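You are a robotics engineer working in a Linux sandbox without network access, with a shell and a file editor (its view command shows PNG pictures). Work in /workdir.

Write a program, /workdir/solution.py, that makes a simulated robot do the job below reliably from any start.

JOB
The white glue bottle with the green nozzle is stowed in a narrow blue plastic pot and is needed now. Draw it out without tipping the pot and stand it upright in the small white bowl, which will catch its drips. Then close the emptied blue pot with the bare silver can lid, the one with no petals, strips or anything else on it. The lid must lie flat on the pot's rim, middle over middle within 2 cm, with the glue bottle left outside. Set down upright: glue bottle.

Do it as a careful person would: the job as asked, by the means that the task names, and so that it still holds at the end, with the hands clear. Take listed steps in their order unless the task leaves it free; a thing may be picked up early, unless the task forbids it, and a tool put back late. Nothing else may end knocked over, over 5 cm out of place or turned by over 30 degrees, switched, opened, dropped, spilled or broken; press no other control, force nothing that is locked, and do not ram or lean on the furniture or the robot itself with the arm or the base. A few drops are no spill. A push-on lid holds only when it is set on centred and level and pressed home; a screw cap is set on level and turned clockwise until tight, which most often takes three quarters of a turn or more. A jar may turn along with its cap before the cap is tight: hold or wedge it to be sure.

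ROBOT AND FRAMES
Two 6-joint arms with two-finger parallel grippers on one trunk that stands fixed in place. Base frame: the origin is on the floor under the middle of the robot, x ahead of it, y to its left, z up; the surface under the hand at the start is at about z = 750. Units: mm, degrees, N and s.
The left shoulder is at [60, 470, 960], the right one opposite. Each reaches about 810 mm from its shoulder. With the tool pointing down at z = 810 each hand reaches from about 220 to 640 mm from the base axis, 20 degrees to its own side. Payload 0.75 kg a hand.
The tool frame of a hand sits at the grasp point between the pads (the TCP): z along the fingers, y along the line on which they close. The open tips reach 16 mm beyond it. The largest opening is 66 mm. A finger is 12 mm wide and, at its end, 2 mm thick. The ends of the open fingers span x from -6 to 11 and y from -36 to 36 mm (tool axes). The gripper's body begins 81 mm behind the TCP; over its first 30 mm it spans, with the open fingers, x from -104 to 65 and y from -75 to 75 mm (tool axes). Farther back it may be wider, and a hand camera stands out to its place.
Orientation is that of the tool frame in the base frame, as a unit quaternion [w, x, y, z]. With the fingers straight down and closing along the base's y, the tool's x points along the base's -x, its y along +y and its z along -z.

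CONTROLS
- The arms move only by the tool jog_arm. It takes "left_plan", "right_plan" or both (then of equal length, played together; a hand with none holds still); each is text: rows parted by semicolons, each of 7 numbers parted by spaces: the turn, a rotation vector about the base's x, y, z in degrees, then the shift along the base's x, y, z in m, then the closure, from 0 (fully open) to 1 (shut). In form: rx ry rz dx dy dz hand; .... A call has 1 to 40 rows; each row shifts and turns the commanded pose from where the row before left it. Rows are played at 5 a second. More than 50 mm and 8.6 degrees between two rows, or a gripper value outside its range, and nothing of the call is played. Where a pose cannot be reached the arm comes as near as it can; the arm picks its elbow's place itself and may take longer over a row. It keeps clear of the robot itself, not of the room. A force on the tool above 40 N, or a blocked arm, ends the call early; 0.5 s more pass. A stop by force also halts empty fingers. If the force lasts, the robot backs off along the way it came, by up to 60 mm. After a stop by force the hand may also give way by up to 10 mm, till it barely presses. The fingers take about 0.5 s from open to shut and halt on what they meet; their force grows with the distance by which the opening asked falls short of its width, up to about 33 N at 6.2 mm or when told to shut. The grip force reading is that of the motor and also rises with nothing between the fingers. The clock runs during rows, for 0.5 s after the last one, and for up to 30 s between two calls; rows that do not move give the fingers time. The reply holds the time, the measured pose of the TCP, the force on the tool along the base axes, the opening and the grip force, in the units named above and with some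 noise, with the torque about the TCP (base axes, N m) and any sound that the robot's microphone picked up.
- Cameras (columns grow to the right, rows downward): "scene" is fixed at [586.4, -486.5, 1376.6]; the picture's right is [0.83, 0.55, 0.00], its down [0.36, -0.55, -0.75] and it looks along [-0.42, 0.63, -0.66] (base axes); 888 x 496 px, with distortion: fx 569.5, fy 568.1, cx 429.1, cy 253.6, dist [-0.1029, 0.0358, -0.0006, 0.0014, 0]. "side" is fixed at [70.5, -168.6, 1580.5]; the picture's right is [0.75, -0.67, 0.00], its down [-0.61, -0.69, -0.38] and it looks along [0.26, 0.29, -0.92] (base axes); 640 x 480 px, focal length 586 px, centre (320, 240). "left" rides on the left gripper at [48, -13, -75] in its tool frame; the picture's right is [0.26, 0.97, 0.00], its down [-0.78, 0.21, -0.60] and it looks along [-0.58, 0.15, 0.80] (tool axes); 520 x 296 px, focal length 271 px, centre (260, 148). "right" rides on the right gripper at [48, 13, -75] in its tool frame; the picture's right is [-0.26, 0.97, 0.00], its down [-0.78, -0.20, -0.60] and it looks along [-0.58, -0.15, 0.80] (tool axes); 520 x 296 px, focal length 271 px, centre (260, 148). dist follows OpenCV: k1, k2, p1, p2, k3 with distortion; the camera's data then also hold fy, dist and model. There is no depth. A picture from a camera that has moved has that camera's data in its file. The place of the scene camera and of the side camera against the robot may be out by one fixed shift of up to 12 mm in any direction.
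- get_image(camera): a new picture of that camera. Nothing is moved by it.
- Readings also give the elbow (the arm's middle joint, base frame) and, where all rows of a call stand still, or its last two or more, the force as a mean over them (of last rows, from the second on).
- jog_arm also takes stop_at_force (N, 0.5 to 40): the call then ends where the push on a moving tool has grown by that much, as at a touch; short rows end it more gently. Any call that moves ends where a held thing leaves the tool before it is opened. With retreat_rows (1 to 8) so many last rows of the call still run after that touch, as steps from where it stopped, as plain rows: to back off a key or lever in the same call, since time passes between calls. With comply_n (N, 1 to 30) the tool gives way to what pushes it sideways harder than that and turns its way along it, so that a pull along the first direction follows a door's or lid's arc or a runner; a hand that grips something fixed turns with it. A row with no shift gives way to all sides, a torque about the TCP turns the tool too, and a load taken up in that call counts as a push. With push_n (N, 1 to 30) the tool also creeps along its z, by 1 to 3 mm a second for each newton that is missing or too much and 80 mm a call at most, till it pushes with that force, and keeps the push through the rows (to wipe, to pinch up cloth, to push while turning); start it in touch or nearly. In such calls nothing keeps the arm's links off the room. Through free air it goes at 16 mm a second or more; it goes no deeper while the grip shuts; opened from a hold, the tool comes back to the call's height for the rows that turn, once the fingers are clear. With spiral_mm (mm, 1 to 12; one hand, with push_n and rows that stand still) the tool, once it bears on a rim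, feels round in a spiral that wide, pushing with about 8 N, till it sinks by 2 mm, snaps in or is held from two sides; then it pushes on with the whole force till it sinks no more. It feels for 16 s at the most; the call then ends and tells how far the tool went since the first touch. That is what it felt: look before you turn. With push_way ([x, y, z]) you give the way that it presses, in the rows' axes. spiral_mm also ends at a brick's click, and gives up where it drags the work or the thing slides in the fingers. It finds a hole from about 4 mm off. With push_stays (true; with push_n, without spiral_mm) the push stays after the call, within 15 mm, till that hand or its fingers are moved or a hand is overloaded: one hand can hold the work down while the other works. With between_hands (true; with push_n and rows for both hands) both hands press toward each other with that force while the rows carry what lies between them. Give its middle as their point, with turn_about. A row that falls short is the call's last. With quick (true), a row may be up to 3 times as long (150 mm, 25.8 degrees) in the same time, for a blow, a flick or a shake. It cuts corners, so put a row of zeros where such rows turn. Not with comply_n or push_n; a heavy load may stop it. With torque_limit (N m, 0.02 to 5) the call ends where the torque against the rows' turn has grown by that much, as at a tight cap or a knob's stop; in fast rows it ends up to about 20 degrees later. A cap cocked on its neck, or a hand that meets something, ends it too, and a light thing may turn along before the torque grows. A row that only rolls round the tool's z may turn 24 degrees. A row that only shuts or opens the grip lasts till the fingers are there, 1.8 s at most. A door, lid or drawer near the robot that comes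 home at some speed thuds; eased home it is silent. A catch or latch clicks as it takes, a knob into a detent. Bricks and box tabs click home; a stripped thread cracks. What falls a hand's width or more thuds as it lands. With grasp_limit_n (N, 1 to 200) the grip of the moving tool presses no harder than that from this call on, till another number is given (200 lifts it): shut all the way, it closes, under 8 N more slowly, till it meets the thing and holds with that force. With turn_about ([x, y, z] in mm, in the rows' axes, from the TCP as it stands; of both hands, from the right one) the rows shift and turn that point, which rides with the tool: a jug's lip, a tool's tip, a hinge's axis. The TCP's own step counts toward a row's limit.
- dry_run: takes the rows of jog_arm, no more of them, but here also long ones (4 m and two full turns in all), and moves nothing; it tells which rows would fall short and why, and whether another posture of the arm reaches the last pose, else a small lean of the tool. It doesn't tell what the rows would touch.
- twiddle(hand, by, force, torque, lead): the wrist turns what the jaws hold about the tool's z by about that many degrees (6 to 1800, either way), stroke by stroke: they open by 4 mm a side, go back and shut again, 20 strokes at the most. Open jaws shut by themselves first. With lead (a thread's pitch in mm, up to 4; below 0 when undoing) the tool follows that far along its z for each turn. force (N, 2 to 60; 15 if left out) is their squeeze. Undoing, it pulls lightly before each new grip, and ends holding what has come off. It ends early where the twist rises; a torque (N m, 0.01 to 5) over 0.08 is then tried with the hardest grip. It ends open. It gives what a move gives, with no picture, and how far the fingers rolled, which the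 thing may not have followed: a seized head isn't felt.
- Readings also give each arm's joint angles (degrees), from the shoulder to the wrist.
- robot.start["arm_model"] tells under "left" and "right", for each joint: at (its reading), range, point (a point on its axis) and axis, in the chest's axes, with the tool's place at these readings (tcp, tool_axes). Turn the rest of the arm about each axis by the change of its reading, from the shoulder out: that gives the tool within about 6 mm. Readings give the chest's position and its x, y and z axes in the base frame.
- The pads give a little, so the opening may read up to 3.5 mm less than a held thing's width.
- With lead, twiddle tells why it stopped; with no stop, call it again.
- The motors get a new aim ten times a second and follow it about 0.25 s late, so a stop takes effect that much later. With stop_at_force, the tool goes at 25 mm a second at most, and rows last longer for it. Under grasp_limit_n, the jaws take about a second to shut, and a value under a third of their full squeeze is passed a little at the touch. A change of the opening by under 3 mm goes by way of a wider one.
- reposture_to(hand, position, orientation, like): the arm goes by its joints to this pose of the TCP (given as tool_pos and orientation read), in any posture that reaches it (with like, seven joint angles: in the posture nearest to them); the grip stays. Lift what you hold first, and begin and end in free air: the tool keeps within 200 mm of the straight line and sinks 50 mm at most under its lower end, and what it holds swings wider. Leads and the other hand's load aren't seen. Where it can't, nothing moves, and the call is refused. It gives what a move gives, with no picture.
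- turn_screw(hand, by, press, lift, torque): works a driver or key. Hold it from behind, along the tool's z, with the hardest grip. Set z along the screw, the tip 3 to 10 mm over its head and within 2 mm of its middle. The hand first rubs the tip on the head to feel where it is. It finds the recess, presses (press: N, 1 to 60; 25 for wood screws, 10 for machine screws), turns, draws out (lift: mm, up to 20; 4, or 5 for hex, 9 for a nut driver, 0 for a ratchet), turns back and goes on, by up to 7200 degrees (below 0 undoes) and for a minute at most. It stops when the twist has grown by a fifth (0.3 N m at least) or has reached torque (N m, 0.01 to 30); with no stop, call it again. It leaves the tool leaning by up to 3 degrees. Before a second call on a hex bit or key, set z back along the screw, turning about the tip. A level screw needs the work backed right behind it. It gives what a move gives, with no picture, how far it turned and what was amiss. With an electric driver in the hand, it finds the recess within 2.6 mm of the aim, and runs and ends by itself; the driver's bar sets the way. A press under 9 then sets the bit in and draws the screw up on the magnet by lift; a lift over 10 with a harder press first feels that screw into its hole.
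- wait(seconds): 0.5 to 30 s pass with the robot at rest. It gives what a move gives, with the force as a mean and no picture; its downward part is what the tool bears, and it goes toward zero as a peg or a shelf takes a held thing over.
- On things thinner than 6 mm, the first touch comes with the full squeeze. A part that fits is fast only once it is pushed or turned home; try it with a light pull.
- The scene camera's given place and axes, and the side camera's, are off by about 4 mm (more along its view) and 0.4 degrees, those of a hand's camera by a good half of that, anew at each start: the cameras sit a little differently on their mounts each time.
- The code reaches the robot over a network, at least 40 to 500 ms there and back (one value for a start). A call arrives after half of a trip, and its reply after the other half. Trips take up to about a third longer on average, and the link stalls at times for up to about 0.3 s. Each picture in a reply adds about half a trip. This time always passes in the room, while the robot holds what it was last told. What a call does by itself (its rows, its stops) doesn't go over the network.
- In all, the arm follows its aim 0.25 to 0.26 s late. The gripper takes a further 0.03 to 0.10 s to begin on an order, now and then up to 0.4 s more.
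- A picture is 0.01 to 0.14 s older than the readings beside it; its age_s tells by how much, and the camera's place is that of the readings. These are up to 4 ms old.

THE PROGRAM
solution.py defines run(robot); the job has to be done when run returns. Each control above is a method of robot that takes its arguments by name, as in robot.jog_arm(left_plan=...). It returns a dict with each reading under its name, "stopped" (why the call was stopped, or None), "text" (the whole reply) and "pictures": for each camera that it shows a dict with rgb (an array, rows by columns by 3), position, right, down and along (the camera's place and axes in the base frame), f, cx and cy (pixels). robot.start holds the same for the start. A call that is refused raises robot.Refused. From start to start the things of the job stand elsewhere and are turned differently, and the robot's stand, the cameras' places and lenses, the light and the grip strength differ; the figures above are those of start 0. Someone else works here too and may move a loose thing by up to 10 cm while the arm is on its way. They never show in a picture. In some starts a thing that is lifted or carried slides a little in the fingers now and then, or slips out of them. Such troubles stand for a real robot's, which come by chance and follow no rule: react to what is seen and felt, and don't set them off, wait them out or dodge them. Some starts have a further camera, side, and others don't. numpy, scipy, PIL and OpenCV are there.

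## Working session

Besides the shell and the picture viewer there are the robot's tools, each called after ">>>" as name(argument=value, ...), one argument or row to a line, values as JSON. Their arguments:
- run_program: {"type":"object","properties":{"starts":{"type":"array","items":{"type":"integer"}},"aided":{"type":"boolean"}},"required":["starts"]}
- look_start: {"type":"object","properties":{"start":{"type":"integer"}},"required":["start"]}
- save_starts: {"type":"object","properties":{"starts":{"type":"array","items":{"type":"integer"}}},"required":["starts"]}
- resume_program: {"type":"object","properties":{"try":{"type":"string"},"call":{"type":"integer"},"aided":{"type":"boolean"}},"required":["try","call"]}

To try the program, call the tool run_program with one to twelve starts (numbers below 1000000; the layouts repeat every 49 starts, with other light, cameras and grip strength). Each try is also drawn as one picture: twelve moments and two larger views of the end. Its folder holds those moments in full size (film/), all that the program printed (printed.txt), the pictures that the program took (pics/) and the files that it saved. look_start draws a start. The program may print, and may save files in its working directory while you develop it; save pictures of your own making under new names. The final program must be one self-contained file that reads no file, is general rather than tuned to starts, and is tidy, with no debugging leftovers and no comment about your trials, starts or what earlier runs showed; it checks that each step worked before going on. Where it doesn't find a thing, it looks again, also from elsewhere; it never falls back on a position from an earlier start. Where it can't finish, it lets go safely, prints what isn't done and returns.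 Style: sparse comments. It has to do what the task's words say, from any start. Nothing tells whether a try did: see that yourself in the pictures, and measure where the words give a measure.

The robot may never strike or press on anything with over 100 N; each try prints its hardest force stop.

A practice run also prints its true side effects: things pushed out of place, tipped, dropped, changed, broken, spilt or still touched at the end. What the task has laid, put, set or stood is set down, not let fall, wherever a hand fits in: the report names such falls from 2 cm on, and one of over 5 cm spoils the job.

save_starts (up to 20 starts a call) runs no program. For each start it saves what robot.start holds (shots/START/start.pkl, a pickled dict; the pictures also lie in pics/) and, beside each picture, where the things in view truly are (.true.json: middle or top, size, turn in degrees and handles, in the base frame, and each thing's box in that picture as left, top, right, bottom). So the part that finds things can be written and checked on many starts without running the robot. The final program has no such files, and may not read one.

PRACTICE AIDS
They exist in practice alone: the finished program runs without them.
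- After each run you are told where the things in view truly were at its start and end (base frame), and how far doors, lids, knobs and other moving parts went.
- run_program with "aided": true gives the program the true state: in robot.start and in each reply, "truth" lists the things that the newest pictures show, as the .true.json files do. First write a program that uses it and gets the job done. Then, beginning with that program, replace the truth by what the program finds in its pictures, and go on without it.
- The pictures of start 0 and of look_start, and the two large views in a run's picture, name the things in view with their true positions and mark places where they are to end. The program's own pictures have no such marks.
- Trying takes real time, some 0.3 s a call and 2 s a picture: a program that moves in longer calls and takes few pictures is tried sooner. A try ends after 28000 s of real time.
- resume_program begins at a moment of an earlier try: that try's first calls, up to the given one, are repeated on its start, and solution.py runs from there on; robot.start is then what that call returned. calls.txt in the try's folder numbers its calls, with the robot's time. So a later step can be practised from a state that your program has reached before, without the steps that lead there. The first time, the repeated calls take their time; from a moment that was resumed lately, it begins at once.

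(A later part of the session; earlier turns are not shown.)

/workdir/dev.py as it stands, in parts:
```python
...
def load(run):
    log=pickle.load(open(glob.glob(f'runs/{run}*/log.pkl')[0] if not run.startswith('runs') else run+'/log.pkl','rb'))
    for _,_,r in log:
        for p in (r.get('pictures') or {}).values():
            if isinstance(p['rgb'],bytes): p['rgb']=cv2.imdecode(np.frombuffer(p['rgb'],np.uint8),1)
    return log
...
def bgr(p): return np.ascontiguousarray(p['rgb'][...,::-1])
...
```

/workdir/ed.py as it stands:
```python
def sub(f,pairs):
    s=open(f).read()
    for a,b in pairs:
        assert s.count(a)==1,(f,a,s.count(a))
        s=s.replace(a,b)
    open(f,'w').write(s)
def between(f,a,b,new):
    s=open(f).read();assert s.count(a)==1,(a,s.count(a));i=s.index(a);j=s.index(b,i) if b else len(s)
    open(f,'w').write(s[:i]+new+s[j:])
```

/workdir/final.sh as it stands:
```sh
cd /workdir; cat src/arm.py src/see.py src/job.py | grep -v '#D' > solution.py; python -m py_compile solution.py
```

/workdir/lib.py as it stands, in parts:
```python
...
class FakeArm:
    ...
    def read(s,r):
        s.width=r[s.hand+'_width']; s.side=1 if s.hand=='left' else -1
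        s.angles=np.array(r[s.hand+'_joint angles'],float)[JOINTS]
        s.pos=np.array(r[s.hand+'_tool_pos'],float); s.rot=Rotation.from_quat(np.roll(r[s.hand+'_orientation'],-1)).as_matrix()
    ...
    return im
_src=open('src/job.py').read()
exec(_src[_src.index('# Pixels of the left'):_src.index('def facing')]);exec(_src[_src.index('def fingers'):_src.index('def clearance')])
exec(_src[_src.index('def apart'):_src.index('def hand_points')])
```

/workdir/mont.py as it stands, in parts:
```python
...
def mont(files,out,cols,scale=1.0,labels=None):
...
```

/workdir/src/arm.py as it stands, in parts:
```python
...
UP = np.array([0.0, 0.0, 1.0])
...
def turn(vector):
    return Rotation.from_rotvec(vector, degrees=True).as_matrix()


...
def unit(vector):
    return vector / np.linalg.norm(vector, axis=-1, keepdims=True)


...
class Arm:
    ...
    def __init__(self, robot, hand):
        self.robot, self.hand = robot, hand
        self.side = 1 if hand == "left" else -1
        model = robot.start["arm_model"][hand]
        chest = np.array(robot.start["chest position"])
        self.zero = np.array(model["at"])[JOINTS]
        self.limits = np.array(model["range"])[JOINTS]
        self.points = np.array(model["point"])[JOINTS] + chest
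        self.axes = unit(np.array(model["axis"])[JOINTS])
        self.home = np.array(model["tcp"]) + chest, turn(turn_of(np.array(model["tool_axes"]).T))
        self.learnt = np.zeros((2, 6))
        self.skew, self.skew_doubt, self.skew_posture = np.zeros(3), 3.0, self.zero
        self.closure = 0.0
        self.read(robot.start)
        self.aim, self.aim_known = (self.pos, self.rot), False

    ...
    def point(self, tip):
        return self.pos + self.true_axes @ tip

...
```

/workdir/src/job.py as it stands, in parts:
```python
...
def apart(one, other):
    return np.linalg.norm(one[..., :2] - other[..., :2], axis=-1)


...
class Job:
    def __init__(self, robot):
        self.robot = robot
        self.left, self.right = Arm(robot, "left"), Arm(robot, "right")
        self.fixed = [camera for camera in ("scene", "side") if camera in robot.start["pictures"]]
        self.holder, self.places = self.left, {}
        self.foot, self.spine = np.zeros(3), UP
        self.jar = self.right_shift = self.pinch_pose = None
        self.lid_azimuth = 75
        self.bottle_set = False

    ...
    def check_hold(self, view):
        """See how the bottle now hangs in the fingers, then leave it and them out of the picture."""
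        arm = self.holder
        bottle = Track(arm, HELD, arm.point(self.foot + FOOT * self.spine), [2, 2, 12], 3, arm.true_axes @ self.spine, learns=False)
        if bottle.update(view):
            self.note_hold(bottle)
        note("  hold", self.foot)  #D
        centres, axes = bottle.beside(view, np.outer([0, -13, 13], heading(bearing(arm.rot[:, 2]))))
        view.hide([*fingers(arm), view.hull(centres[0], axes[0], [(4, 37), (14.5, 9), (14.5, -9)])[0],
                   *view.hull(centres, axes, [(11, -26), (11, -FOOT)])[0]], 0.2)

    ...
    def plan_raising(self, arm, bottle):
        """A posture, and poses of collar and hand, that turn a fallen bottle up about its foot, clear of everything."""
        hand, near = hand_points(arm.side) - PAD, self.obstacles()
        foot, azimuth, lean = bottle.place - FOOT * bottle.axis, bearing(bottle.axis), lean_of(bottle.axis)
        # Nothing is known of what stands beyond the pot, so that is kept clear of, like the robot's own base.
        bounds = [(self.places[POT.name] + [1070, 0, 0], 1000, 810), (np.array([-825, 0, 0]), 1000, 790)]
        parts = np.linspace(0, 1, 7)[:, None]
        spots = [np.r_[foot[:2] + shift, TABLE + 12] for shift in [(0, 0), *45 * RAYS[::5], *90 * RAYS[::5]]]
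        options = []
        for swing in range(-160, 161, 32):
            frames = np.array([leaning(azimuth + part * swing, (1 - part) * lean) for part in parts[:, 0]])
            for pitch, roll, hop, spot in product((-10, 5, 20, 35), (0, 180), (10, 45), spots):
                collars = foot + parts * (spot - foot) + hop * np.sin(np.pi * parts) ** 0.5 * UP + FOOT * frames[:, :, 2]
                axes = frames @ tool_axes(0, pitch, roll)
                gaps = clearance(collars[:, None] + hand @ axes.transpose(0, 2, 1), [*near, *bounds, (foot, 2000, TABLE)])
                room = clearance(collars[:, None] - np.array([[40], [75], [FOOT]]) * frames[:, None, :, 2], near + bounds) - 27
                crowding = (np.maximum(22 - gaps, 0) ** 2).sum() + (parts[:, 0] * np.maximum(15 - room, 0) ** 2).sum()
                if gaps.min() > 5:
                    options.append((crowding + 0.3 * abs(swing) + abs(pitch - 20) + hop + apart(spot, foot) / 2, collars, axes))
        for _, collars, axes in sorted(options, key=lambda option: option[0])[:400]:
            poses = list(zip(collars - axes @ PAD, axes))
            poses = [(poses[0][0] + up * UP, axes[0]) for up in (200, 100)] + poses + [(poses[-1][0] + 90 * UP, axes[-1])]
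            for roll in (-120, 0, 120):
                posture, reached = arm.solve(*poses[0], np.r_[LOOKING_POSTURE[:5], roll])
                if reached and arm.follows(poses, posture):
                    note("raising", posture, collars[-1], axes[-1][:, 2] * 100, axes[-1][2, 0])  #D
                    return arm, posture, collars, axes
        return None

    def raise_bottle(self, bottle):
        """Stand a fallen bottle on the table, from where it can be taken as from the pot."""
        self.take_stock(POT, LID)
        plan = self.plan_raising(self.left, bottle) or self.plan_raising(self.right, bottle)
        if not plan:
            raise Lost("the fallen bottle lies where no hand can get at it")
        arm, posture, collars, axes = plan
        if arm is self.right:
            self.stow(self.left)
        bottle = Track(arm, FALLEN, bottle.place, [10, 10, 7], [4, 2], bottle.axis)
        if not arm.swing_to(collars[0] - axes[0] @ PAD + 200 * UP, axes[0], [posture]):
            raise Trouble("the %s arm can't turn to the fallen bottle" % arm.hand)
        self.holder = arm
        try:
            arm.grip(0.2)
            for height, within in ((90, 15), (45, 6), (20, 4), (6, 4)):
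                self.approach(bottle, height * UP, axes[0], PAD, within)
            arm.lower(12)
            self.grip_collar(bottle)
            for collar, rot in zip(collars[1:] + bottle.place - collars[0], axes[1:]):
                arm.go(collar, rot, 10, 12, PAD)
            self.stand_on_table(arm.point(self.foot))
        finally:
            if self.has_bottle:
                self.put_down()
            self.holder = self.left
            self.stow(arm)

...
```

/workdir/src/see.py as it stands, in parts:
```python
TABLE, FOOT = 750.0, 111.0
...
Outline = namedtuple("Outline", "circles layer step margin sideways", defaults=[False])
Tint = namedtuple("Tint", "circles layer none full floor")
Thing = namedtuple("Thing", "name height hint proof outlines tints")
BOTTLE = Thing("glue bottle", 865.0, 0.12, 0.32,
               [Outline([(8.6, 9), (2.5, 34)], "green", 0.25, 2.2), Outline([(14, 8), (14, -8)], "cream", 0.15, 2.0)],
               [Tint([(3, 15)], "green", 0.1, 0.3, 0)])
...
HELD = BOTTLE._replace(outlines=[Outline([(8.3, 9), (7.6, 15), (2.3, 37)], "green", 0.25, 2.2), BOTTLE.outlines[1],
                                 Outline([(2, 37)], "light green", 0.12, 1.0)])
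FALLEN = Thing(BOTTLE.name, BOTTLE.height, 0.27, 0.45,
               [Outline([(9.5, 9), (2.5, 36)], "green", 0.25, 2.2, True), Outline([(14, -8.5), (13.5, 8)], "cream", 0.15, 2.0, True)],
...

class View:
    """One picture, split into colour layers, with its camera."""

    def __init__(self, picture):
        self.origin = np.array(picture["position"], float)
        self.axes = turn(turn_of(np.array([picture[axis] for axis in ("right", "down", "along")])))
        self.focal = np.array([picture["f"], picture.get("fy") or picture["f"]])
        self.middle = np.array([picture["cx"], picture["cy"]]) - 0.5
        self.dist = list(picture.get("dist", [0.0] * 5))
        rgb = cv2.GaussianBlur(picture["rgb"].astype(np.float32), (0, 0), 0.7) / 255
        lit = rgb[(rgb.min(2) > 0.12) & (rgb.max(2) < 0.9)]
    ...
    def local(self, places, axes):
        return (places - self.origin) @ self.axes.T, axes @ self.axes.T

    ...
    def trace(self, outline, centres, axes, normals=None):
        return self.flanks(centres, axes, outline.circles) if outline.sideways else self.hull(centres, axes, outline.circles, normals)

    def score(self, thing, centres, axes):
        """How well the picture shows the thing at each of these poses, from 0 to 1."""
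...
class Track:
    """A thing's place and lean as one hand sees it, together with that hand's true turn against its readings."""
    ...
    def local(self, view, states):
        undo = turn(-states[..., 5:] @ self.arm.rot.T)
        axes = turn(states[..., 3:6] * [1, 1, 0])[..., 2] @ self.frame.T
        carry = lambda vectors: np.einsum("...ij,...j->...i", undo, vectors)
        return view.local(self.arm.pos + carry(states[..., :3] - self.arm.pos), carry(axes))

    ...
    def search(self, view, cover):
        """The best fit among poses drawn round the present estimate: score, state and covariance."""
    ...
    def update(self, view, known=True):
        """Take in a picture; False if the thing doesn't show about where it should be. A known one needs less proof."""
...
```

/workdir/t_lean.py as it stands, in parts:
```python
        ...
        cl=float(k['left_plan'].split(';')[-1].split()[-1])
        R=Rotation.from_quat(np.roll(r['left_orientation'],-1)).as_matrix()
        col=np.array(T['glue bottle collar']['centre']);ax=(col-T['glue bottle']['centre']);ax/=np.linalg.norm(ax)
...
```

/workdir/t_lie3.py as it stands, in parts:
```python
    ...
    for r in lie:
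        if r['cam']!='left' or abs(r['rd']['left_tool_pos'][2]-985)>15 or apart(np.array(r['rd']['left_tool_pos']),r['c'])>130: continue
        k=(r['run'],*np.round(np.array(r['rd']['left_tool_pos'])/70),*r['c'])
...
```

```bash
cd /workdir; grep -v " pose " runs/033_start1006/notes.txt | cut -c1-150 | head -100; grep -E "TROUBLE|raising" runs/033_start1006/notes.txt | cut -c1-150 | tail -18
```

```text
       TRUE glue bottle [356.0, 60.0, 764.0] tilt 90 yaw -92.0
       TRUE bare can lid [380.0, -160.0, 836.0] tilt 0 yaw -90.0
       TRUE plastic pot [473.0, 37.0, 796.0] tilt 0 yaw -95.0
       TRUE bowl [362.0, -12.0, 769.0] tilt 0 yaw -89.0
       TRUE bead jar [380.0, -160.0, 792.0] tilt 0 yaw -90.0
#6 survey white bowl [358. -12. 787.] 0.56
#8   see left white bowl 0.75 [362.5 -12.9 795.4   0.    0.   -0.2  -0.   -0.1] way 0
#10   see left white bowl 0.81 [363.1 -12.5 795.1   0.    0.   -0.1  -0.1  -0.1] way 16
#10   miss [-0.8  1.3 -1.5]
#13   see left glue bottle 0.73 [410.8  56.7 767.    2.7   0.1  -0.1  -0.1  -0.1] way 0
#13   see left glue bottle 0.36 [379.2  48.7 765.8   4.4   0.   -0.1  -0.1  -0.1] way 0
#13   see left glue bottle 0.46 [378.   51.3 765.    9.5  -0.   -0.1  -0.1  -0.1] way 0
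#13   see left glue bottle 0.31 [425.8  55.7 855.4   0.    0.   -0.6  -0.1  -0.4] way 0
#15   see left glue bottle 0.78 [411.2  58.1 788.6   3.6   8.5  -0.1  -0.1  -0.1] way 0
#15   see left glue bottle 0.75 [410.9  57.8 767.2   3.8   0.   -0.1  -0.1  -0.1] way 0
#15   see left glue bottle 0.47 [378.9  51.4 765.7   0.2   0.   -0.1  -0.1  -0.1] way 0
#15   see left glue bottle 0.24 [308.1  69.2 765.9   4.2  -0.   -0.1  -0.1  -0.1] way 0
#15   see left glue bottle 0.32 [433.3  57.4 864.3   0.   -0.   -0.3   0.   -0.2] way 0
#17 survey blue pot [470.  32. 842.] 0.15
#17 raising [52.3 34.4 55.7 -7.5 83.3 48.9] [300.1 110.2 873. ] [86.8 46.5 17.4] -0.9848077530122079
#21   see left glue bottle 0.24 [410.1  58.8 772.   -0.7   0.8   0.3  -3.8   0.6] way 179
#23 TROUBLE the glue bottle was lost from sight
#26   see left white bowl 0.76 [362.1 -13.  795.3   0.    0.   -0.2  -0.2  -0.1] way 0
#28   see left white bowl 0.82 [363.5 -11.3 795.1   0.    0.    0.3  -0.5  -0.3] way 12
#28   miss [-1.4 -1.5 -1. ]
#31   see left glue bottle 0.73 [411.3  58.6 766.9   2.8   0.1   0.3  -0.4  -0.3] way 0
#31   see left glue bottle 0.48 [379.7  52.7 765.5  -1.1   0.    0.3  -0.5  -0.3] way 0
#31   see left glue bottle 0.10 [309.2  66.9 766.2   0.4  -0.    0.3  -0.5  -0.3] way 0
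#31   see left glue bottle 0.33 [425.9  57.4 858.4   0.    0.   -0.3  -0.4  -0.7] way 0
#33   see left glue bottle 0.73 [408.4  58.3 766.9   2.9   0.1  -0.3  -0.4  -0.7] way 0
#33   see left glue bottle 0.34 [376.9  49.4 765.9   5.2   0.   -0.3  -0.4  -0.8] way 0
#33   see left glue bottle 0.19 [304.4  68.9 766.2   2.2  -0.   -0.3  -0.4  -0.7] way 0
#33   see left glue bottle 0.31 [432.3  58.9 863.2   0.   -0.   -0.5  -0.3  -0.9] way 0
#35 survey blue pot [470.  32. 842.] 0.26
#35 raising [52.5 34.  56.5 -7.6 83.2 50. ] [297.6 108.9 873. ] [86.  47.9 17.4] -0.9848077530122079
#39   see left glue bottle 0.24 [410.1  59.1 772.4  -0.5   0.8  -0.   -3.7  -0.3] way 174
#41 TROUBLE the glue bottle was lost from sight
#44   see left white bowl 0.77 [360.7 -12.1 795.1   0.    0.   -0.3  -0.4  -0.7] way 0
#46   see left white bowl 0.81 [362.3 -11.1 795.1   0.    0.    0.2  -0.5  -1. ] way 11
#46   miss [-1.   0.2 -0.5]
#49   see left glue bottle 0.72 [409.8  58.3 767.1   2.2   0.1   0.2  -0.5  -1. ] way 0
#49   see left glue bottle 0.45 [377.9  51.6 766.    0.8   0.    0.2  -0.5  -1. ] way 0
#49   see left glue bottle 0.00 [307.5  64.8 766.1   0.5   0.    0.2  -0.5  -1. ] way 0
#49   see left glue bottle 0.33 [425.2  57.1 857.3   0.    0.   -0.3  -0.5  -1.3] way 0
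#51   see left glue bottle 0.78 [408.   58.6 788.9   2.4   9.4  -0.3  -0.4  -1.3] way 0
#51   see left glue bottle 0.74 [407.6  58.2 767.1   2.1   0.   -0.3  -0.4  -1.3] way 0
#51   see left glue bottle 0.48 [375.5  52.8 765.9  -3.2   0.   -0.3  -0.5  -1.3] way 0
#51   see left glue bottle 0.31 [431.4  58.7 864.8   0.   -0.   -0.4  -0.4  -1.4] way 0
#53 survey blue pot [470.  32. 842.] 0.24
#53 raising [52.6 34.  56.5 -7.7 83.3 50.9] [296.7 107.3 873. ] [85.4 49.  17.4] -0.9848077530122078
#57   see left glue bottle 0.24 [409.9  58.8 772.7  -0.4   0.9  -0.1  -3.9  -0.8] way 175
#59 TROUBLE the glue bottle was lost from sight
#62   see left white bowl 0.75 [360.1 -11.8 795.3   0.    0.   -0.3  -0.5  -1.3] way 0
#64   see left white bowl 0.80 [361.3 -11.8 795.5   0.    0.    0.   -0.4  -1.3] way 11
#64   miss [-1.3  0.6 -0.9]
#67   see left glue bottle 0.74 [408.2  57.4 766.8   1.7   0.1   0.   -0.4  -1.3] way 0
#67   see left glue bottle 0.49 [376.7  51.3 765.8  -2.1   0.    0.   -0.4  -1.3] way 0
#67   see left glue bottle 0.52 [375.8  51.4 764.8   7.6   0.   -0.   -0.4  -1.3] way 0
#67   see left glue bottle 0.34 [424.1  56.9 858.7  -0.    0.   -0.5  -0.3  -1.6] way 0
#69   see left glue bottle 0.77 [406.8  57.8 788.2   2.1   9.2  -0.5  -0.3  -1.6] way 0
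#69   see left glue bottle 0.73 [406.4  57.4 766.9   2.    0.1  -0.5  -0.3  -1.6] way 0
#69   see left glue bottle 0.49 [374.3  50.9 766.   -1.4   0.   -0.5  -0.3  -1.6] way 0
#69   see left glue bottle 0.31 [429.5  57.1 862.3   0.   -0.   -0.7  -0.3  -1.8] way 0
#71 survey blue pot [470.  32. 842.] 0.20
#71 raising [52.8 34.  56.5 -7.7 83.3 51.2] [295.5 106.3 873. ] [85.3 49.2 17.4] -0.9848077530122081
#75   see left glue bottle 0.23 [409.8  58.7 771.8  -0.4   0.9   0.   -3.4  -1.2] way 176
#77 TROUBLE the glue bottle was lost from sight
#80   see left white bowl 0.77 [359.4 -11.9 795.5  -0.    0.   -0.3  -0.4  -1.5] way 0
#82   see left white bowl 0.80 [361.  -11.7 795.7   0.    0.    0.1  -0.3  -1.5] way 10
#82   miss [-0.7 -0.3 -0.3]
#85   see left glue bottle 0.72 [408.4  57.5 766.9   1.6   0.1   0.1  -0.3  -1.5] way 0
#85   see left glue bottle 0.38 [377.3  48.8 765.8   3.2   0.    0.1  -0.3  -1.5] way 0
#85   see left glue bottle 0.42 [376.7  49.5 765.1  12.    0.    0.   -0.4  -1.6] way 0
#85   see left glue bottle 0.32 [423.7  57.1 857.1   0.    0.   -0.4  -0.3  -1.8] way 0
#87   see left glue bottle 0.73 [408.3  57.5 766.7   1.9   0.1   0.1  -0.3  -1.5] way 0
#87   see left glue bottle 0.48 [376.4  51.  765.8  -1.6   0.    0.1  -0.3  -1.5] way 0
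#87   see left glue bottle 0.28 [299.2  66.5 765.9   3.2  -0.    0.1  -0.3  -1.5] way 0
#87   see left glue bottle 0.33 [430.7  57.9 864.2   0.   -0.   -0.3  -0.3  -1.8] way 0
#89 survey blue pot [470.  32. 842.] 0.19
#89 raising [52.6 34.3 56.  -7.7 83.5 51. ] [297.4 106.3 873. ] [85.2 49.3 17.4] -0.9848077530122079
#93   see left glue bottle 0.23 [409.7  58.6 772.3  -0.5   0.8   0.2  -3.6  -1.2] way 172
#95 TROUBLE the glue bottle was lost from sight
#98   see left white bowl 0.76 [359.5 -12.3 795.   -0.    0.   -0.1  -0.4  -1.7] way 0
#100   see left white bowl 0.82 [361.8 -11.5 795.   -0.    0.    0.4  -0.5  -1.7] way 11
#100   miss [-2.5  0.2 -0.5]
#103   see left glue bottle 0.78 [408.1  58.  789.4   1.4  10.4   0.4  -0.5  -1.7] way 0
#103   see left glue bottle 0.74 [409.1  57.7 766.9   1.2   0.1   0.4  -0.5  -1.7] way 0
#103   see left glue bottle 0.49 [377.3  51.3 765.5  -2.6   0.    0.4  -0.5  -1.7] way 0
#103   see left glue bottle 0.52 [376.6  52.  765.    6.1  -0.    0.4  -0.5  -1.7] way 0
#103   see left glue bottle 0.34 [424.6  57.3 858.7   0.    0.   -0.1  -0.4  -2. ] way 0
#105   see left glue bottle 0.74 [406.5  57.6 766.9   1.6   0.1  -0.1  -0.4  -2. ] way 0
#105   see left glue bottle 0.47 [374.6  50.4 765.8  -1.1   0.   -0.1  -0.4  -2. ] way 0
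#105   see left glue bottle 0.26 [302.7  66.3 766.2   2.6  -0.   -0.1  -0.4  -2. ] way 0
#105   see left glue bottle 0.31 [430.   58.  865.5   0.   -0.   -0.3  -0.3  -2.2] way 0
#107 survey blue pot [470.  32. 842.] 0.24
#107 raising [52.7 34.  56.5 -7.7 83.3 51.6] [295.5 105.8 873. ] [85.  49.8 17.4] -0.9848077530122079
#111   see left glue bottle 0.24 [409.7  58.2 772.1  -0.4   0.9   0.2  -3.7  -1.5] way 174
#113 TROUBLE the glue bottle was lost from sight
#116   see left white bowl 0.77 [359.4 -12.1 795.6   0.    0.    0.   -0.4  -1.9] way 0
#118   see left white bowl 0.80 [361.4 -11.7 795.7   0.    0.    0.5  -0.4  -2.1] way 9
#59 TROUBLE the glue bottle was lost from sight
#71 raising [52.8 34.  56.5 -7.7 83.3 51.2] [295.5 106.3 873. ] [85.3 49.2 17.4] -0.9848077530122081
#77 TROUBLE the glue bottle was lost from sight
#89 raising [52.6 34.3 56.  -7.7 83.5 51. ] [297.4 106.3 873. ] [85.2 49.3 17.4] -0.9848077530122079
#95 TROUBLE the glue bottle was lost from sight
#107 raising [52.7 34.  56.5 -7.7 83.3 51.6] [295.5 105.8 873. ] [85.  49.8 17.4] -0.9848077530122079
#113 TROUBLE the glue bottle was lost from sight
#125 raising [52.6 34.4 55.8 -7.7 83.6 51.7] [297.5 105.1 873. ] [84.7 50.3 17.4] -0.9848077530122079
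#131 TROUBLE the glue bottle was lost from sight
#143 raising [52.6 34.4 55.8 -7.7 83.7 51.6] [297.5 105.  873. ] [84.8 50.1 17.4] -0.9848077530122079
#149 TROUBLE the glue bottle was lost from sight
#161 raising [52.8 34.5 55.7 -7.8 83.8 52.7] [296.3 102.5 873. ] [84.  51.5 17.4] -0.9848077530122079
#167 TROUBLE the glue bottle was lost from sight
#179 raising [52.9 34.4 55.7 -7.8 83.7 52.2] [295.4 103.  873. ] [84.5 50.6 17.4] -0.9848077530122079
#185 TROUBLE the glue bottle was lost from sight
#197 raising [ 48.5  46.2  34.3   3.9 103.   48.5] [294.6 102.3 873. ] [85.2 51.7 -8.7] -0.9961946980917455
#249 raising [ 76.   20.9  79.7 -19.1  85.9 -69.9] [327.6 123.  873. ] [-80.  -49.3 -34.2] -0.9396926207859085
#274 TROUBLE the left hand can't get where it should
```

```bash
cd /workdir; grep -v " pose " runs/033_start1006/notes.txt | sed -n '/^#197/,$p' | cut -c1-130 ; python - <<'EOF'
from lib import *
log=load('runs/033_start1006');ims=[];labs=[]
for i,(n,k,r) in enumerate(log):
    if n=='get_image' and k['camera']=='left' and (i==21 or 197<i<240 or i>249): ims.append(bgr(r['pictures']['left']));labs.append(str(i))
mont(ims[:15],'v/a.png',3,1,labs)
EOF
```

```text
#197 survey blue pot [470.  32. 842.] 0.40
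#197 raising [ 48.5  46.2  34.3   3.9 103.   48.5] [294.6 102.3 873. ] [85.2 51.7 -8.7] -0.9961946980917455
#201   see left glue bottle 0.83 [409.3  56.5 771.8  -0.4   0.8   0.3  -2.8  -2.8] way 177
#201   miss [-4.2 -0.6 -6.1]
#203   see left glue bottle 0.86 [408.   57.4 773.   -0.4   1.4  -0.3  -2.5  -2.9] way 39
#203   miss [ 1.5 -1.6 -1.1]
#205   see left glue bottle 0.89 [407.2  57.8 772.2  -0.6   1.7  -0.5  -2.1  -2.7] way 25
#205   miss [ 0.1 -0.4 -0.5]
#207   see left glue bottle 0.89 [406.9  57.9 771.5  -0.7   1.7  -0.6  -1.8  -2.6] way 13
#207   miss [ 0.9 -0.1  1.1]
#210       TRUE bowl [359.0, -14.0, 769.0] tilt 0 yaw -88.0
#212 grip [114.5  -2.6   9. ]
#215       TRUE glue bottle [353.0, 70.0, 786.0] tilt 63 yaw -87.0
#216       TRUE glue bottle [351.0, 80.0, 800.0] tilt 42 yaw -83.0
#217       TRUE glue bottle [350.0, 90.0, 811.0] tilt 13 yaw -78.0
#218       TRUE glue bottle [340.0, 97.0, 827.0] tilt 2 yaw -74.0
#219       TRUE glue bottle [326.0, 100.0, 834.0] tilt 17 yaw -69.0
#220       TRUE glue bottle [303.0, 98.0, 828.0] tilt 20 yaw -64.0
#221   see left glue bottle 0.42 [287.4 101.9 880.2  -5.4  -0.8  -0.6  -1.8  -2.5] way 0
#221   hold [108.6  -6.9  14.6]
#222       TRUE glue bottle [300.0, 96.0, 845.0] tilt 18 yaw -64.0
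#223   see left glue bottle 0.39 [290.6  97.6 898.3  -4.5  -0.5  -0.6  -1.8  -2.5] way 0
#223   hold [108.  -12.4   9.5]
#224       TRUE glue bottle [300.0, 98.0, 825.0] tilt 21 yaw -63.0
#225       TRUE glue bottle [300.0, 98.0, 822.0] tilt 21 yaw -63.0
#226       TRUE glue bottle [300.0, 99.0, 818.0] tilt 21 yaw -63.0
#228       TRUE glue bottle [300.0, 98.0, 816.0] tilt 21 yaw -63.0
#229       TRUE glue bottle [300.0, 99.0, 812.0] tilt 21 yaw -63.0
#230       TRUE glue bottle [300.0, 98.0, 810.0] tilt 21 yaw -63.0
#234       TRUE glue bottle [280.0, 94.0, 764.0] tilt 90 yaw -59.0
#240   see left white bowl 0.86 [355.  -11.2 795.5   0.    0.    0.1  -1.6  -2.1] way 0
#242   see left white bowl 0.85 [356.6 -11.6 795.5   0.    0.    0.4  -1.3  -2.2] way 9
#242   miss [-1.1  1.7  1.8]
#245   see left glue bottle 0.72 [231.5  66.1 767.6   4.5   0.    0.4  -1.3  -2.2] way 0
#245   see left glue bottle 0.40 [244.4  69.  862.    0.   -0.    0.8  -0.8  -1.9] way 0
#247   see left glue bottle 0.78 [234.   65.  791.6   4.3   6.5   0.8  -0.8  -1.9] way 0
#247   see left glue bottle 0.71 [233.2  64.7 768.2   4.3  -0.    0.8  -0.8  -1.9] way 0
#247   see left glue bottle 0.30 [220.6  56.3 853.   -0.   -0.    0.6  -0.7  -2. ] way 0
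#249 survey blue pot [470.  32. 842.] 0.23
#249 raising [ 76.   20.9  79.7 -19.1  85.9 -69.9] [327.6 123.  873. ] [-80.  -49.3 -34.2] -0.9396926207859085
#253   see left glue bottle 0.84 [228.   67.7 772.5  -0.5   0.2  -0.7  -1.2  -1.7] way 245
#253   miss [ 5.2 -2.6 -5.3]
#255   see left glue bottle 0.89 [232.2  69.3 770.8  -0.1   0.7  -1.1   1.4  -1.6] way 40
#255   miss [-3.4 -1.6  2.4]
#259   see left glue bottle 0.89 [233.1  69.  769.7   0.1   0.5  -1.5   1.8  -1.6] way 17
#259   miss [-1.7  2.7 11.7]
#263   see left glue bottle 0.90 [233.2  68.9 769.2   0.1   0.4  -1.6   1.9  -1.7] way 5
#263   miss [-1.2  6.9  9.1]
#267   see left glue bottle 0.90 [233.1  68.8 768.9   0.1   0.2  -1.5   2.   -1.9] way 3
#267   miss [-0.3  9.9  8.9]
#274 TROUBLE the left hand can't get where it should
```

View /workdir/v/a.png

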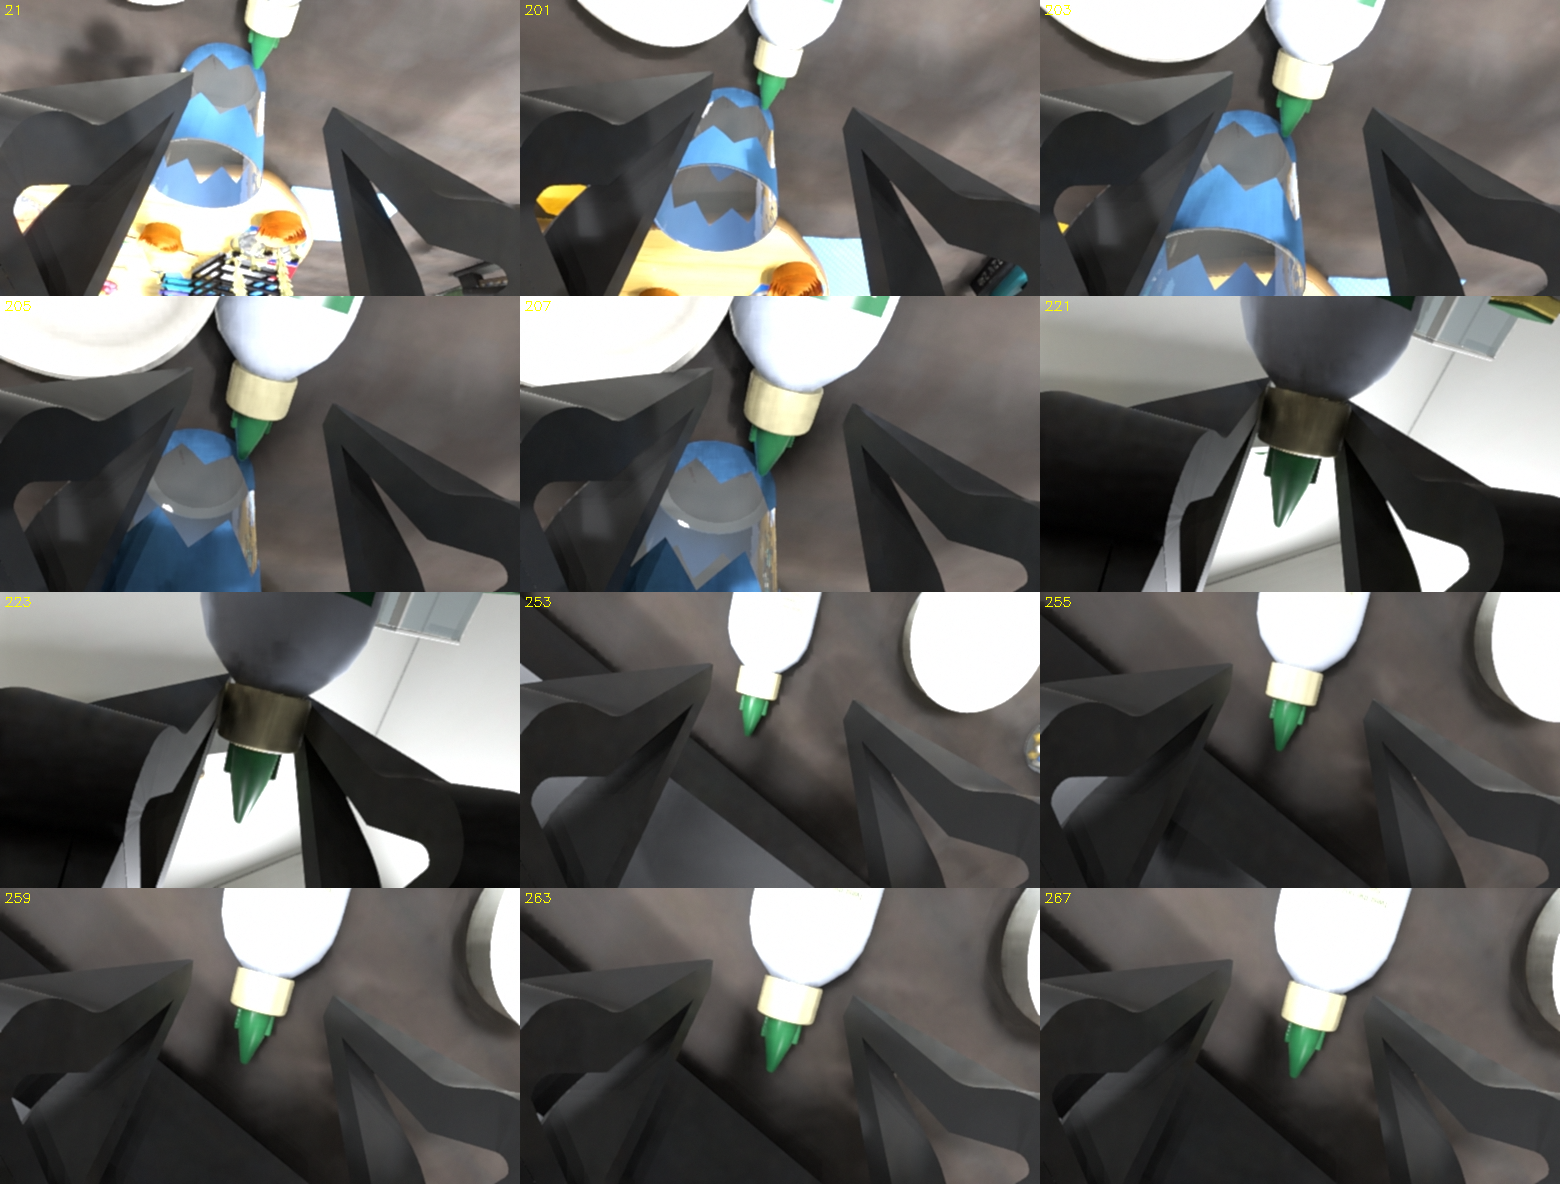

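```bash
cd /workdir; python - <<'EOF'
from lib import *
log=load('runs/033_start1006')
for i in (256,258,262,266):
    r=log[i][2];print(i,r['left_tool_pos'],r['left_ft_force'],r['left_joint angles'],r['left_elbow'],r['stopped']);print('   ',r['text'].split('\n')[0][:300])
print(log[266][2]['text'][:900])
r=log[266][2];R=Rotation.from_quat(np.roll(r['left_orientation'],-1)).as_matrix();print(R)
exec(_src[_src.index('def hand_points'):_src.index('def fingers')]) if 0 else None
print(np.array(log[0][2]['arm_model']['left']['range']))
EOF
ls runs/033_start1006/film
```

```text
256 [225.8, 65.7, 811.1] [0.4, -4.8, 5.6] [76.0, 33.5, 0.0, 93.0, -21.0, 62.4, -62.5] [113.2, 261.1, 1176.2] None
    t: 689.3
258 [226.6, 68.7, 808.8] [1.8, -5.2, 5.1] [75.8, 33.6, 0.0, 93.3, -20.9, 62.6, -62.7] [113.7, 260.7, 1179.0] None
    t: 693.1
262 [227.3, 72.7, 805.8] [-2.1, 4.1, 6.8] [75.2, 34.2, 0.0, 92.9, -19.8, 63.4, -64.0] [115.4, 263.9, 1175.0] None
    t: 699.7
266 [228.2, 75.4, 805.2] [-0.7, -0.8, 4.4] [75.0, 34.2, 0.0, 93.0, -19.7, 63.9, -64.0] [114.4, 259.2, 1177.9] None
    t: 706.2
t: 706.2
left_tool_pos: [228.2, 75.4, 805.2]
left_orientation: [-0.081, 0.95, 0.26, 0.154]
left_ft_force: [-0.7, -0.8, 4.4]
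left_mean force: [-0.08, -2.03, 4.86]
left_torque: [0.37, -0.05, 0.07]
left_width: 53.0
left_gripper_force: 0.0
left_joint angles: [75.0, 34.2, 0.0, 93.0, -19.7, 63.9, -64.0]
left_elbow: [114.4, 259.2, 1177.9]
right_tool_pos: [329.6, -380.4, 1045.9]
right_orientation: [-0.005, -0.172, 0.985, -0.001]
right_ft_force: [-0.1, -0.4, 0.3]
right_mean force: [-0.46, 0.18, 0.05]
right_torque: [0.04, 0.01, -0.01]
right_width: 66.0
right_gripper_force: 0.2
right_joint angles: [18.4, -13.7, 0.0, 107.5, 0.0, 86.9, -1.5]
right_elbow: [49.6, -475.3, 1267.1]
left joints allow a turn about the tool's z of: [40.0, 0.0]
chest position: [0.1, 0.1, 959.9]
chest axes: [[1.0, 0.0, 0.0], [0.0, 1.0, 0.0], [0.0, 0.0, 1.0]]
[[ 0.8  0.5  0.3]
 [ 0.5 -0.9  0.2]
 [ 0.3 -0.1 -0.9]]
[[-175.  175.]
 [-104.   70.]
 [   0.    0.]
 [   2.  178.]
 [-175.  175.]
 [-105.  126.]
 [-175.  175.]]
00_109s.png
01_131s.png
02_158s.png
03_190s.png
04_226s.png
05_267s.png
06_320s.png
07_378s.png
08_447s.png
09_530s.png
10_624s.png
11_723s.png
```

```bash
cd /workdir; cat > solution.py <<'EOF'
def run(robot):
    print(robot.start["left_tool_pos"])
    for plan in ("0 0 0 0 0 -0.01 0.2;"*4, "0 0 0 0.01 0 0 0.2;"*8+"0 0 0 0 0 -0.01 0.2;"*4):
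        print(robot.dry_run(left_plan=plan[:-1])["text"][:900])
    raise SystemError("probe only")
EOF
```

```text
(no output)
```

>>> resume_program(
  try="033_start1006",
  call=266,
)

```text
start 1006: the program crashed; ended at 601 s after 2 calls; force stops 0; side effects: glue bottle tipped; glue bottle/cap is still touched; glue bottle was dropped, not set down; picture: runs/034_start1006/film.png
truly, at the start (base frame, mm): glue bottle middle [470.0, 40.0, 812.0], turned -90.0 degrees; bead bowl top [362.0, -11.0, 757.0], turned -89.0 degrees; bare can lid middle [380.0, -160.0, 836.0], turned -90.0 degrees; plastic pot middle [470.0, 40.0, 796.0], turned -90.0 degrees; glue nozzle middle [470.0, 40.0, 883.0], turned to 180.0 degrees (shut 0.0, open 180.0); glue bottle collar middle [470.0, 40.0, 865.0], turned -90.0 degrees; bead jar middle [380.0, -160.0, 792.0], turned -90.0 degrees; bowl middle [362.0, -11.0, 769.0], turned -89.0 degrees; paper rose middle [601.0, 120.0, 802.0], turned -90.0 degrees; paper sheet middle [570.0, -270.0, 751.0]; hot glue stick middle [531.0, 388.0, 884.0], slid to 0.0 (shut 0.0, open 44.0); paper sheet middle [583.0, -99.0, 750.0]; paper scrap middle [624.0, 150.0, 790.0]; glue gun switch middle [571.0, 395.0, 907.0], slid to 0.0 (shut 0.0, open 12.0); can lid with two petals middle [659.0, -169.0, 791.0], turned -90.0 degrees; paper scrap middle [642.0, 125.0, 790.0]
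truly, at the end (base frame, mm): glue bottle middle [355.0, 60.0, 764.0], turned -92.0 degrees; bead bowl top [358.0, -14.0, 757.0], turned -87.0 degrees; bare can lid middle [380.0, -160.0, 836.0], turned -90.0 degrees; plastic pot middle [473.0, 37.0, 796.0], turned -95.0 degrees; glue nozzle middle [426.0, 57.0, 764.0], turned to 180.0 degrees (shut 0.0, open 180.0); bowl middle [358.0, -14.0, 769.0], turned -87.0 degrees; paper rose middle [601.0, 120.0, 802.0], turned -90.0 degrees; bead jar middle [380.0, -160.0, 792.0], turned -90.0 degrees; paper sheet middle [583.0, -99.0, 750.0]; paper scrap middle [624.0, 150.0, 790.0]; paper scrap middle [642.0, 125.0, 790.0]; paper rose middle [666.0, -4.0, 801.0], turned -90.0 degrees; tassel stand middle [672.0, 117.0, 838.0], turned -90.0 degrees; wiping cloth middle [649.0, 203.0, 751.0]; pencil middle [697.0, -40.0, 793.0], turned 68.0 degrees; paper scrap middle [718.0, 156.0, 790.0]
truly, parts that move: glue nozzle turns from 0 (shut) to 180 (open) degrees: 180 at the start, 180 to 180 on the way, 180 at the end; hot glue stick slides from 0 (shut) to 44 (open) mm: 0 at the start, 0 to 0 on the way, 0 at the end; glue gun switch slides from 0 (shut) to 12 (open) mm: 0 at the start, 0 to 0 on the way, 0 at the end; glue gun trigger slides from 0 (shut) to 10 (open) mm: -0 at the start, -0 to -0 on the way, -0 at the end
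[410.3, 58.6, 772.0]
every row is in reach
left hand would fall short: row 7, 8, 11 (row 7: joint 2 at its end (1 is at the shoulder); short by 6.0 mm and 0.0 degrees; no clear posture reaches the last pose from here; it does with the tool turned by [-11.0, -10.0, 1.0] degrees about the base axes)
Traceback (most recent call last):
  File "solution.py", line 5, in run
    raise SystemError("probe only")
SystemError: probe only
```

>>> resume_program(
  try="033_start1006",
  call=318,
)

```text
start 1006: the program crashed; ended at 705 s after 2 calls; force stops 0; side effects: glue bottle was dropped, not set down; picture: runs/035_start1006/film.png
truly, at the start (base frame, mm): glue bottle middle [470.0, 40.0, 812.0], turned -90.0 degrees; bead bowl top [362.0, -11.0, 757.0], turned -89.0 degrees; bare can lid middle [380.0, -160.0, 836.0], turned -90.0 degrees; plastic pot middle [470.0, 40.0, 796.0], turned -90.0 degrees; glue nozzle middle [470.0, 40.0, 883.0], turned to 180.0 degrees (shut 0.0, open 180.0); glue bottle collar middle [470.0, 40.0, 865.0], turned -90.0 degrees; bead jar middle [380.0, -160.0, 792.0], turned -90.0 degrees; bowl middle [362.0, -11.0, 769.0], turned -89.0 degrees; paper rose middle [601.0, 120.0, 802.0], turned -90.0 degrees; paper sheet middle [570.0, -270.0, 751.0]; hot glue stick middle [531.0, 388.0, 884.0], slid to 0.0 (shut 0.0, open 44.0); paper sheet middle [583.0, -99.0, 750.0]; paper scrap middle [624.0, 150.0, 790.0]; glue gun switch middle [571.0, 395.0, 907.0], slid to 0.0 (shut 0.0, open 12.0); can lid with two petals middle [659.0, -169.0, 791.0], turned -90.0 degrees; paper scrap middle [642.0, 125.0, 790.0]
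truly, at the end (base frame, mm): glue bottle middle [285.0, 98.0, 808.0], turned -66.0 degrees; bead bowl top [358.0, -14.0, 757.0], turned -87.0 degrees; bare can lid middle [380.0, -160.0, 836.0], turned -90.0 degrees; plastic pot middle [473.0, 37.0, 796.0], turned -95.0 degrees; glue bottle collar middle [285.0, 98.0, 861.0], turned -66.0 degrees; glue nozzle middle [285.0, 98.0, 879.0], turned to 180.0 degrees (shut 0.0, open 180.0); bowl middle [358.0, -14.0, 769.0], turned -87.0 degrees; bead jar middle [380.0, -160.0, 792.0], turned -90.0 degrees; paper rose middle [601.0, 120.0, 802.0], turned -90.0 degrees; paper sheet middle [583.0, -99.0, 750.0]; paper sheet middle [570.0, -270.0, 751.0]; paper scrap middle [624.0, 150.0, 790.0]; paper scrap middle [642.0, 125.0, 790.0]; tassel stand middle [672.0, 117.0, 838.0], turned -90.0 degrees; wiping cloth middle [649.0, 203.0, 751.0]; paper rose middle [666.0, -4.0, 801.0], turned -90.0 degrees
truly, parts that move: glue nozzle turns from 0 (shut) to 180 (open) degrees: 180 at the start, 180 to 180 on the way, 180 at the end; hot glue stick slides from 0 (shut) to 44 (open) mm: 0 at the start, 0 to 0 on the way, 0 at the end; glue gun switch slides from 0 (shut) to 12 (open) mm: 0 at the start, 0 to 0 on the way, 0 at the end; glue gun trigger slides from 0 (shut) to 10 (open) mm: -0 at the start, -0 to -0 on the way, -0 at the end
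[227.8, 75.8, 805.6]
left hand would fall short: row 1, 2, 3, 4 (row 1: the arm would meet the robot's body; short by 9.0 mm and 0.0 degrees; no clear posture reaches the last pose from here; it does with the tool turned by [3.0, 14.0, 4.0] degrees about the base axes)
every row is in reach
Traceback (most recent call last):
  File "solution.py", line 5, in run
    raise SystemError("probe only")
SystemError: probe only
```

```bash
cd /workdir; python - <<'EOF'
from ed import *
between('src/see.py','FALLEN = Thing(','\n\nclass View','''SIDE_ON = Thing(BOTTLE.name, BOTTLE.height, 0.27, 0.45,
                [Outline([(9.5, 9), (2.5, 36)], "green", 0.25, 2.2, True), Outline([(14, -8.5), (13.5, 8)], "cream", 0.15, 2.0, True)],
                [Tint([(2, 22)], "green", 0.1, 0.25, 0)])
FALLEN = SIDE_ON._replace(tints=[*SIDE_ON.tints, Tint([(4, -20), (4, -30), (4, -104)], "pale", 0.2, 0.4, 0.3)])
''')
sub('src/job.py',[
('''        self.holder, self.places = self.left, {}
''','''        self.places, self.raising_grips = {}, []
        self.holder, self.raising = self.left, False
'''),
('''        arm = self.holder
        bottle = Track(arm, HELD, arm.point(self.foot + FOOT * self.spine), [2, 2, 12], 3, arm.true_axes @ self.spine, learns=False)
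''','''        arm, (thing, lean) = self.holder, (SIDE_ON, 10) if self.raising else (HELD, 3)
        bottle = Track(arm, thing, arm.point(self.foot + FOOT * self.spine), [2, 2, 12], lean, arm.true_axes @ self.spine, learns=False)
'''),
('(np.array([-825, 0, 0]), 1000, 790)]','(np.array([-825, 0, 0]), 1000, 850)]'),
('''            for pitch, roll, hop, spot in product((-10, 5, 20, 35), (0, 180), (10, 45), spots):
                collars = foot + parts * (spot - foot) + hop * np.sin(np.pi * parts) ** 0.5 * UP + FOOT * frames[:, :, 2]
''','''            for pitch, roll, spot in product((-10, 5, 20, 35), (0, 180), spots):
                collars = foot + parts * (spot - foot) + FOOT * frames[:, :, 2]
'''),
('''                if gaps.min() > 5:
                    options.append((crowding + 0.3 * abs(swing) + abs(pitch - 20) + hop + apart(spot, foot) / 2, collars, axes))
        for _, collars, axes in sorted(options, key=lambda option: option[0])[:400]:
''','''                effort = 0.3 * abs(swing) + abs(pitch - 20) + apart(spot, foot) / 2 + 300 * self.raising_grips.count((pitch, roll))
                if gaps.min() > 5:
                    options.append((crowding + effort, (pitch, roll), collars, axes))
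        for _, grip, collars, axes in sorted(options, key=lambda option: option[0])[:400]:
'''),
('''                    return arm, posture, collars, axes
''','''                    self.raising_grips.append(grip)
                    return arm, posture, collars, axes
'''),
('bottle = Track(arm, FALLEN, bottle.place, [10, 10, 7], [4, 2], bottle.axis)','bottle = Track(arm, SIDE_ON, bottle.place, [10, 10, 7], [4, 2], bottle.axis)'),
('''        self.holder = arm
''','''        self.holder, self.raising = arm, True
'''),
('''            self.holder = self.left
''','''            self.holder, self.raising = self.left, False
'''),
])
EOF
cat > t_hold.py <<'EOF'
from lib import *
import glob
for run in ('022_start28','022_start29','023_start29','023_start32','023_start33','024_start33','025_start45','025_start46','025_start47','033_start1006'):
    if not os.path.exists(f'runs/{run}/log.pkl'): continue
    notes=open(f'runs/{run}/notes.txt').read()
    if 'raising' not in notes: continue
    log=load('runs/'+run);T={}
    for i,(n,k,r) in enumerate(log):
        for t in r.get('truth') or []: T[t['name']]=t
        if 'left_tool_pos' in r: rd=r
        if n!='get_image' or k['camera']!='left' or rd['left_gripper_force']<5: continue
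        arm=FakeArm('left');arm.read(rd)
        if abs(arm.rot[2,2])>0.62 or not r.get('fits'): continue
        old=r['fits'][0];arm.skew=old[1][5:]
        c=np.array(T['glue bottle collar']['centre']);ax=unit(c-T['glue bottle']['centre']);v=View(r['pictures']['left'])
        out=[]
        for off in (-20,0,20):
            g=turn(off*arm.rot[:,1])@ax
            tr=Track(arm,SIDE_ON,old[1][:3],[2,2,12],10,g,learns=False);tr.update(v)
            out.append('%.2f %s'%(tr.score,np.round(np.degrees(np.cross(ax,tr.axis))@arm.rot)))
        print(run,i,'old %.2f'%old[2],'x_z %.1f'%arm.rot[2,0],'tilt',T['glue bottle']['tilt'],*out)
EOF
python t_hold.py
```

```text
025_start47 79 old 0.68 x_z -1.0 tilt 3 0.46 [ -0. -18.  -1.] 0.54 [ 3.  6. -6.] 0.60 [ 2. 11. -4.]
025_start47 81 old 0.55 x_z -0.9 tilt 5 0.49 [  0. -16.  -3.] 0.53 [ 2. -0. -5.] 0.57 [ 3. 12. -7.]
033_start1006 221 old 0.42 x_z -1.0 tilt 20 0.45 [-3. -3.  5.] 0.47 [-3. -1.  5.] 0.53 [-2. 13.  5.]
033_start1006 223 old 0.39 x_z -1.0 tilt 18 0.45 [-3. -6.  5.] 0.47 [-1.  0.  2.] 0.48 [-1. 10.  4.]
```

```bash
cd /workdir; cat > t_hold2.py <<'EOF'
from lib import *
ims=[];labs=[]
for run,idx in (('025_start47',(79,)),('033_start1006',(221,))):
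    log=load('runs/'+run);T={}
    for i,(n,k,r) in enumerate(log):
        for t in r.get('truth') or []: T[t['name']]=t
        if 'left_tool_pos' in r: rd=r
        if i not in idx: continue
        arm=FakeArm('left');arm.read(rd);old=r['fits'][0];arm.skew=old[1][5:]
        c=np.array(T['glue bottle collar']['centre']);ax=unit(c-T['glue bottle']['centre']);p=r['pictures']['left'];v=View(p)
        for off in (-15,0,15):
            g=turn(off*arm.rot[:,1])@ax
            tr=Track(arm,SIDE_ON,old[1][:3],[4,4,12],[1,1],g,learns=False);sc,st,_=tr.search(v,tr.cover);cc,a=tr.local(v,st)
            k=3;im=cv2.resize(np.clip(255*(bgr(p)/255.)**0.6,0,255).astype(np.uint8),None,fx=k,fy=k,interpolation=cv2.INTER_CUBIC)
            for o in tr.thing.outlines:
                for q in v.trace(o,cc,a)[0]: cv2.circle(im,tuple(np.round((q+.5)*k-.5).astype(int)),3,(0,0,255),-1)
            ims.append(im[150:780,560:1020]);labs.append('%d %d %.2f'%(i,off,sc));print(st[:3]-c,['%.2f'%v.score(SIDE_ON._replace(outlines=[o]),cc[None],a[None])[0] for o in SIDE_ON.outlines])
mont(ims,'v/a.png',3,1,labs)
EOF
python t_hold2.py
```

```text
[-14.8 -21.9  -3.3] ['0.33', '0.64']
[-13.  -20.3  -1.6] ['0.57', '0.40']
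[-17.9 -15.9  -4.2] ['0.31', '0.70']
[0.2 8.3 1.2] ['0.23', '0.29']
[ 3.  11.9  1.3] ['0.31', '0.57']
[ 4.1 12.7  0.4] ['0.42', '0.66']
```

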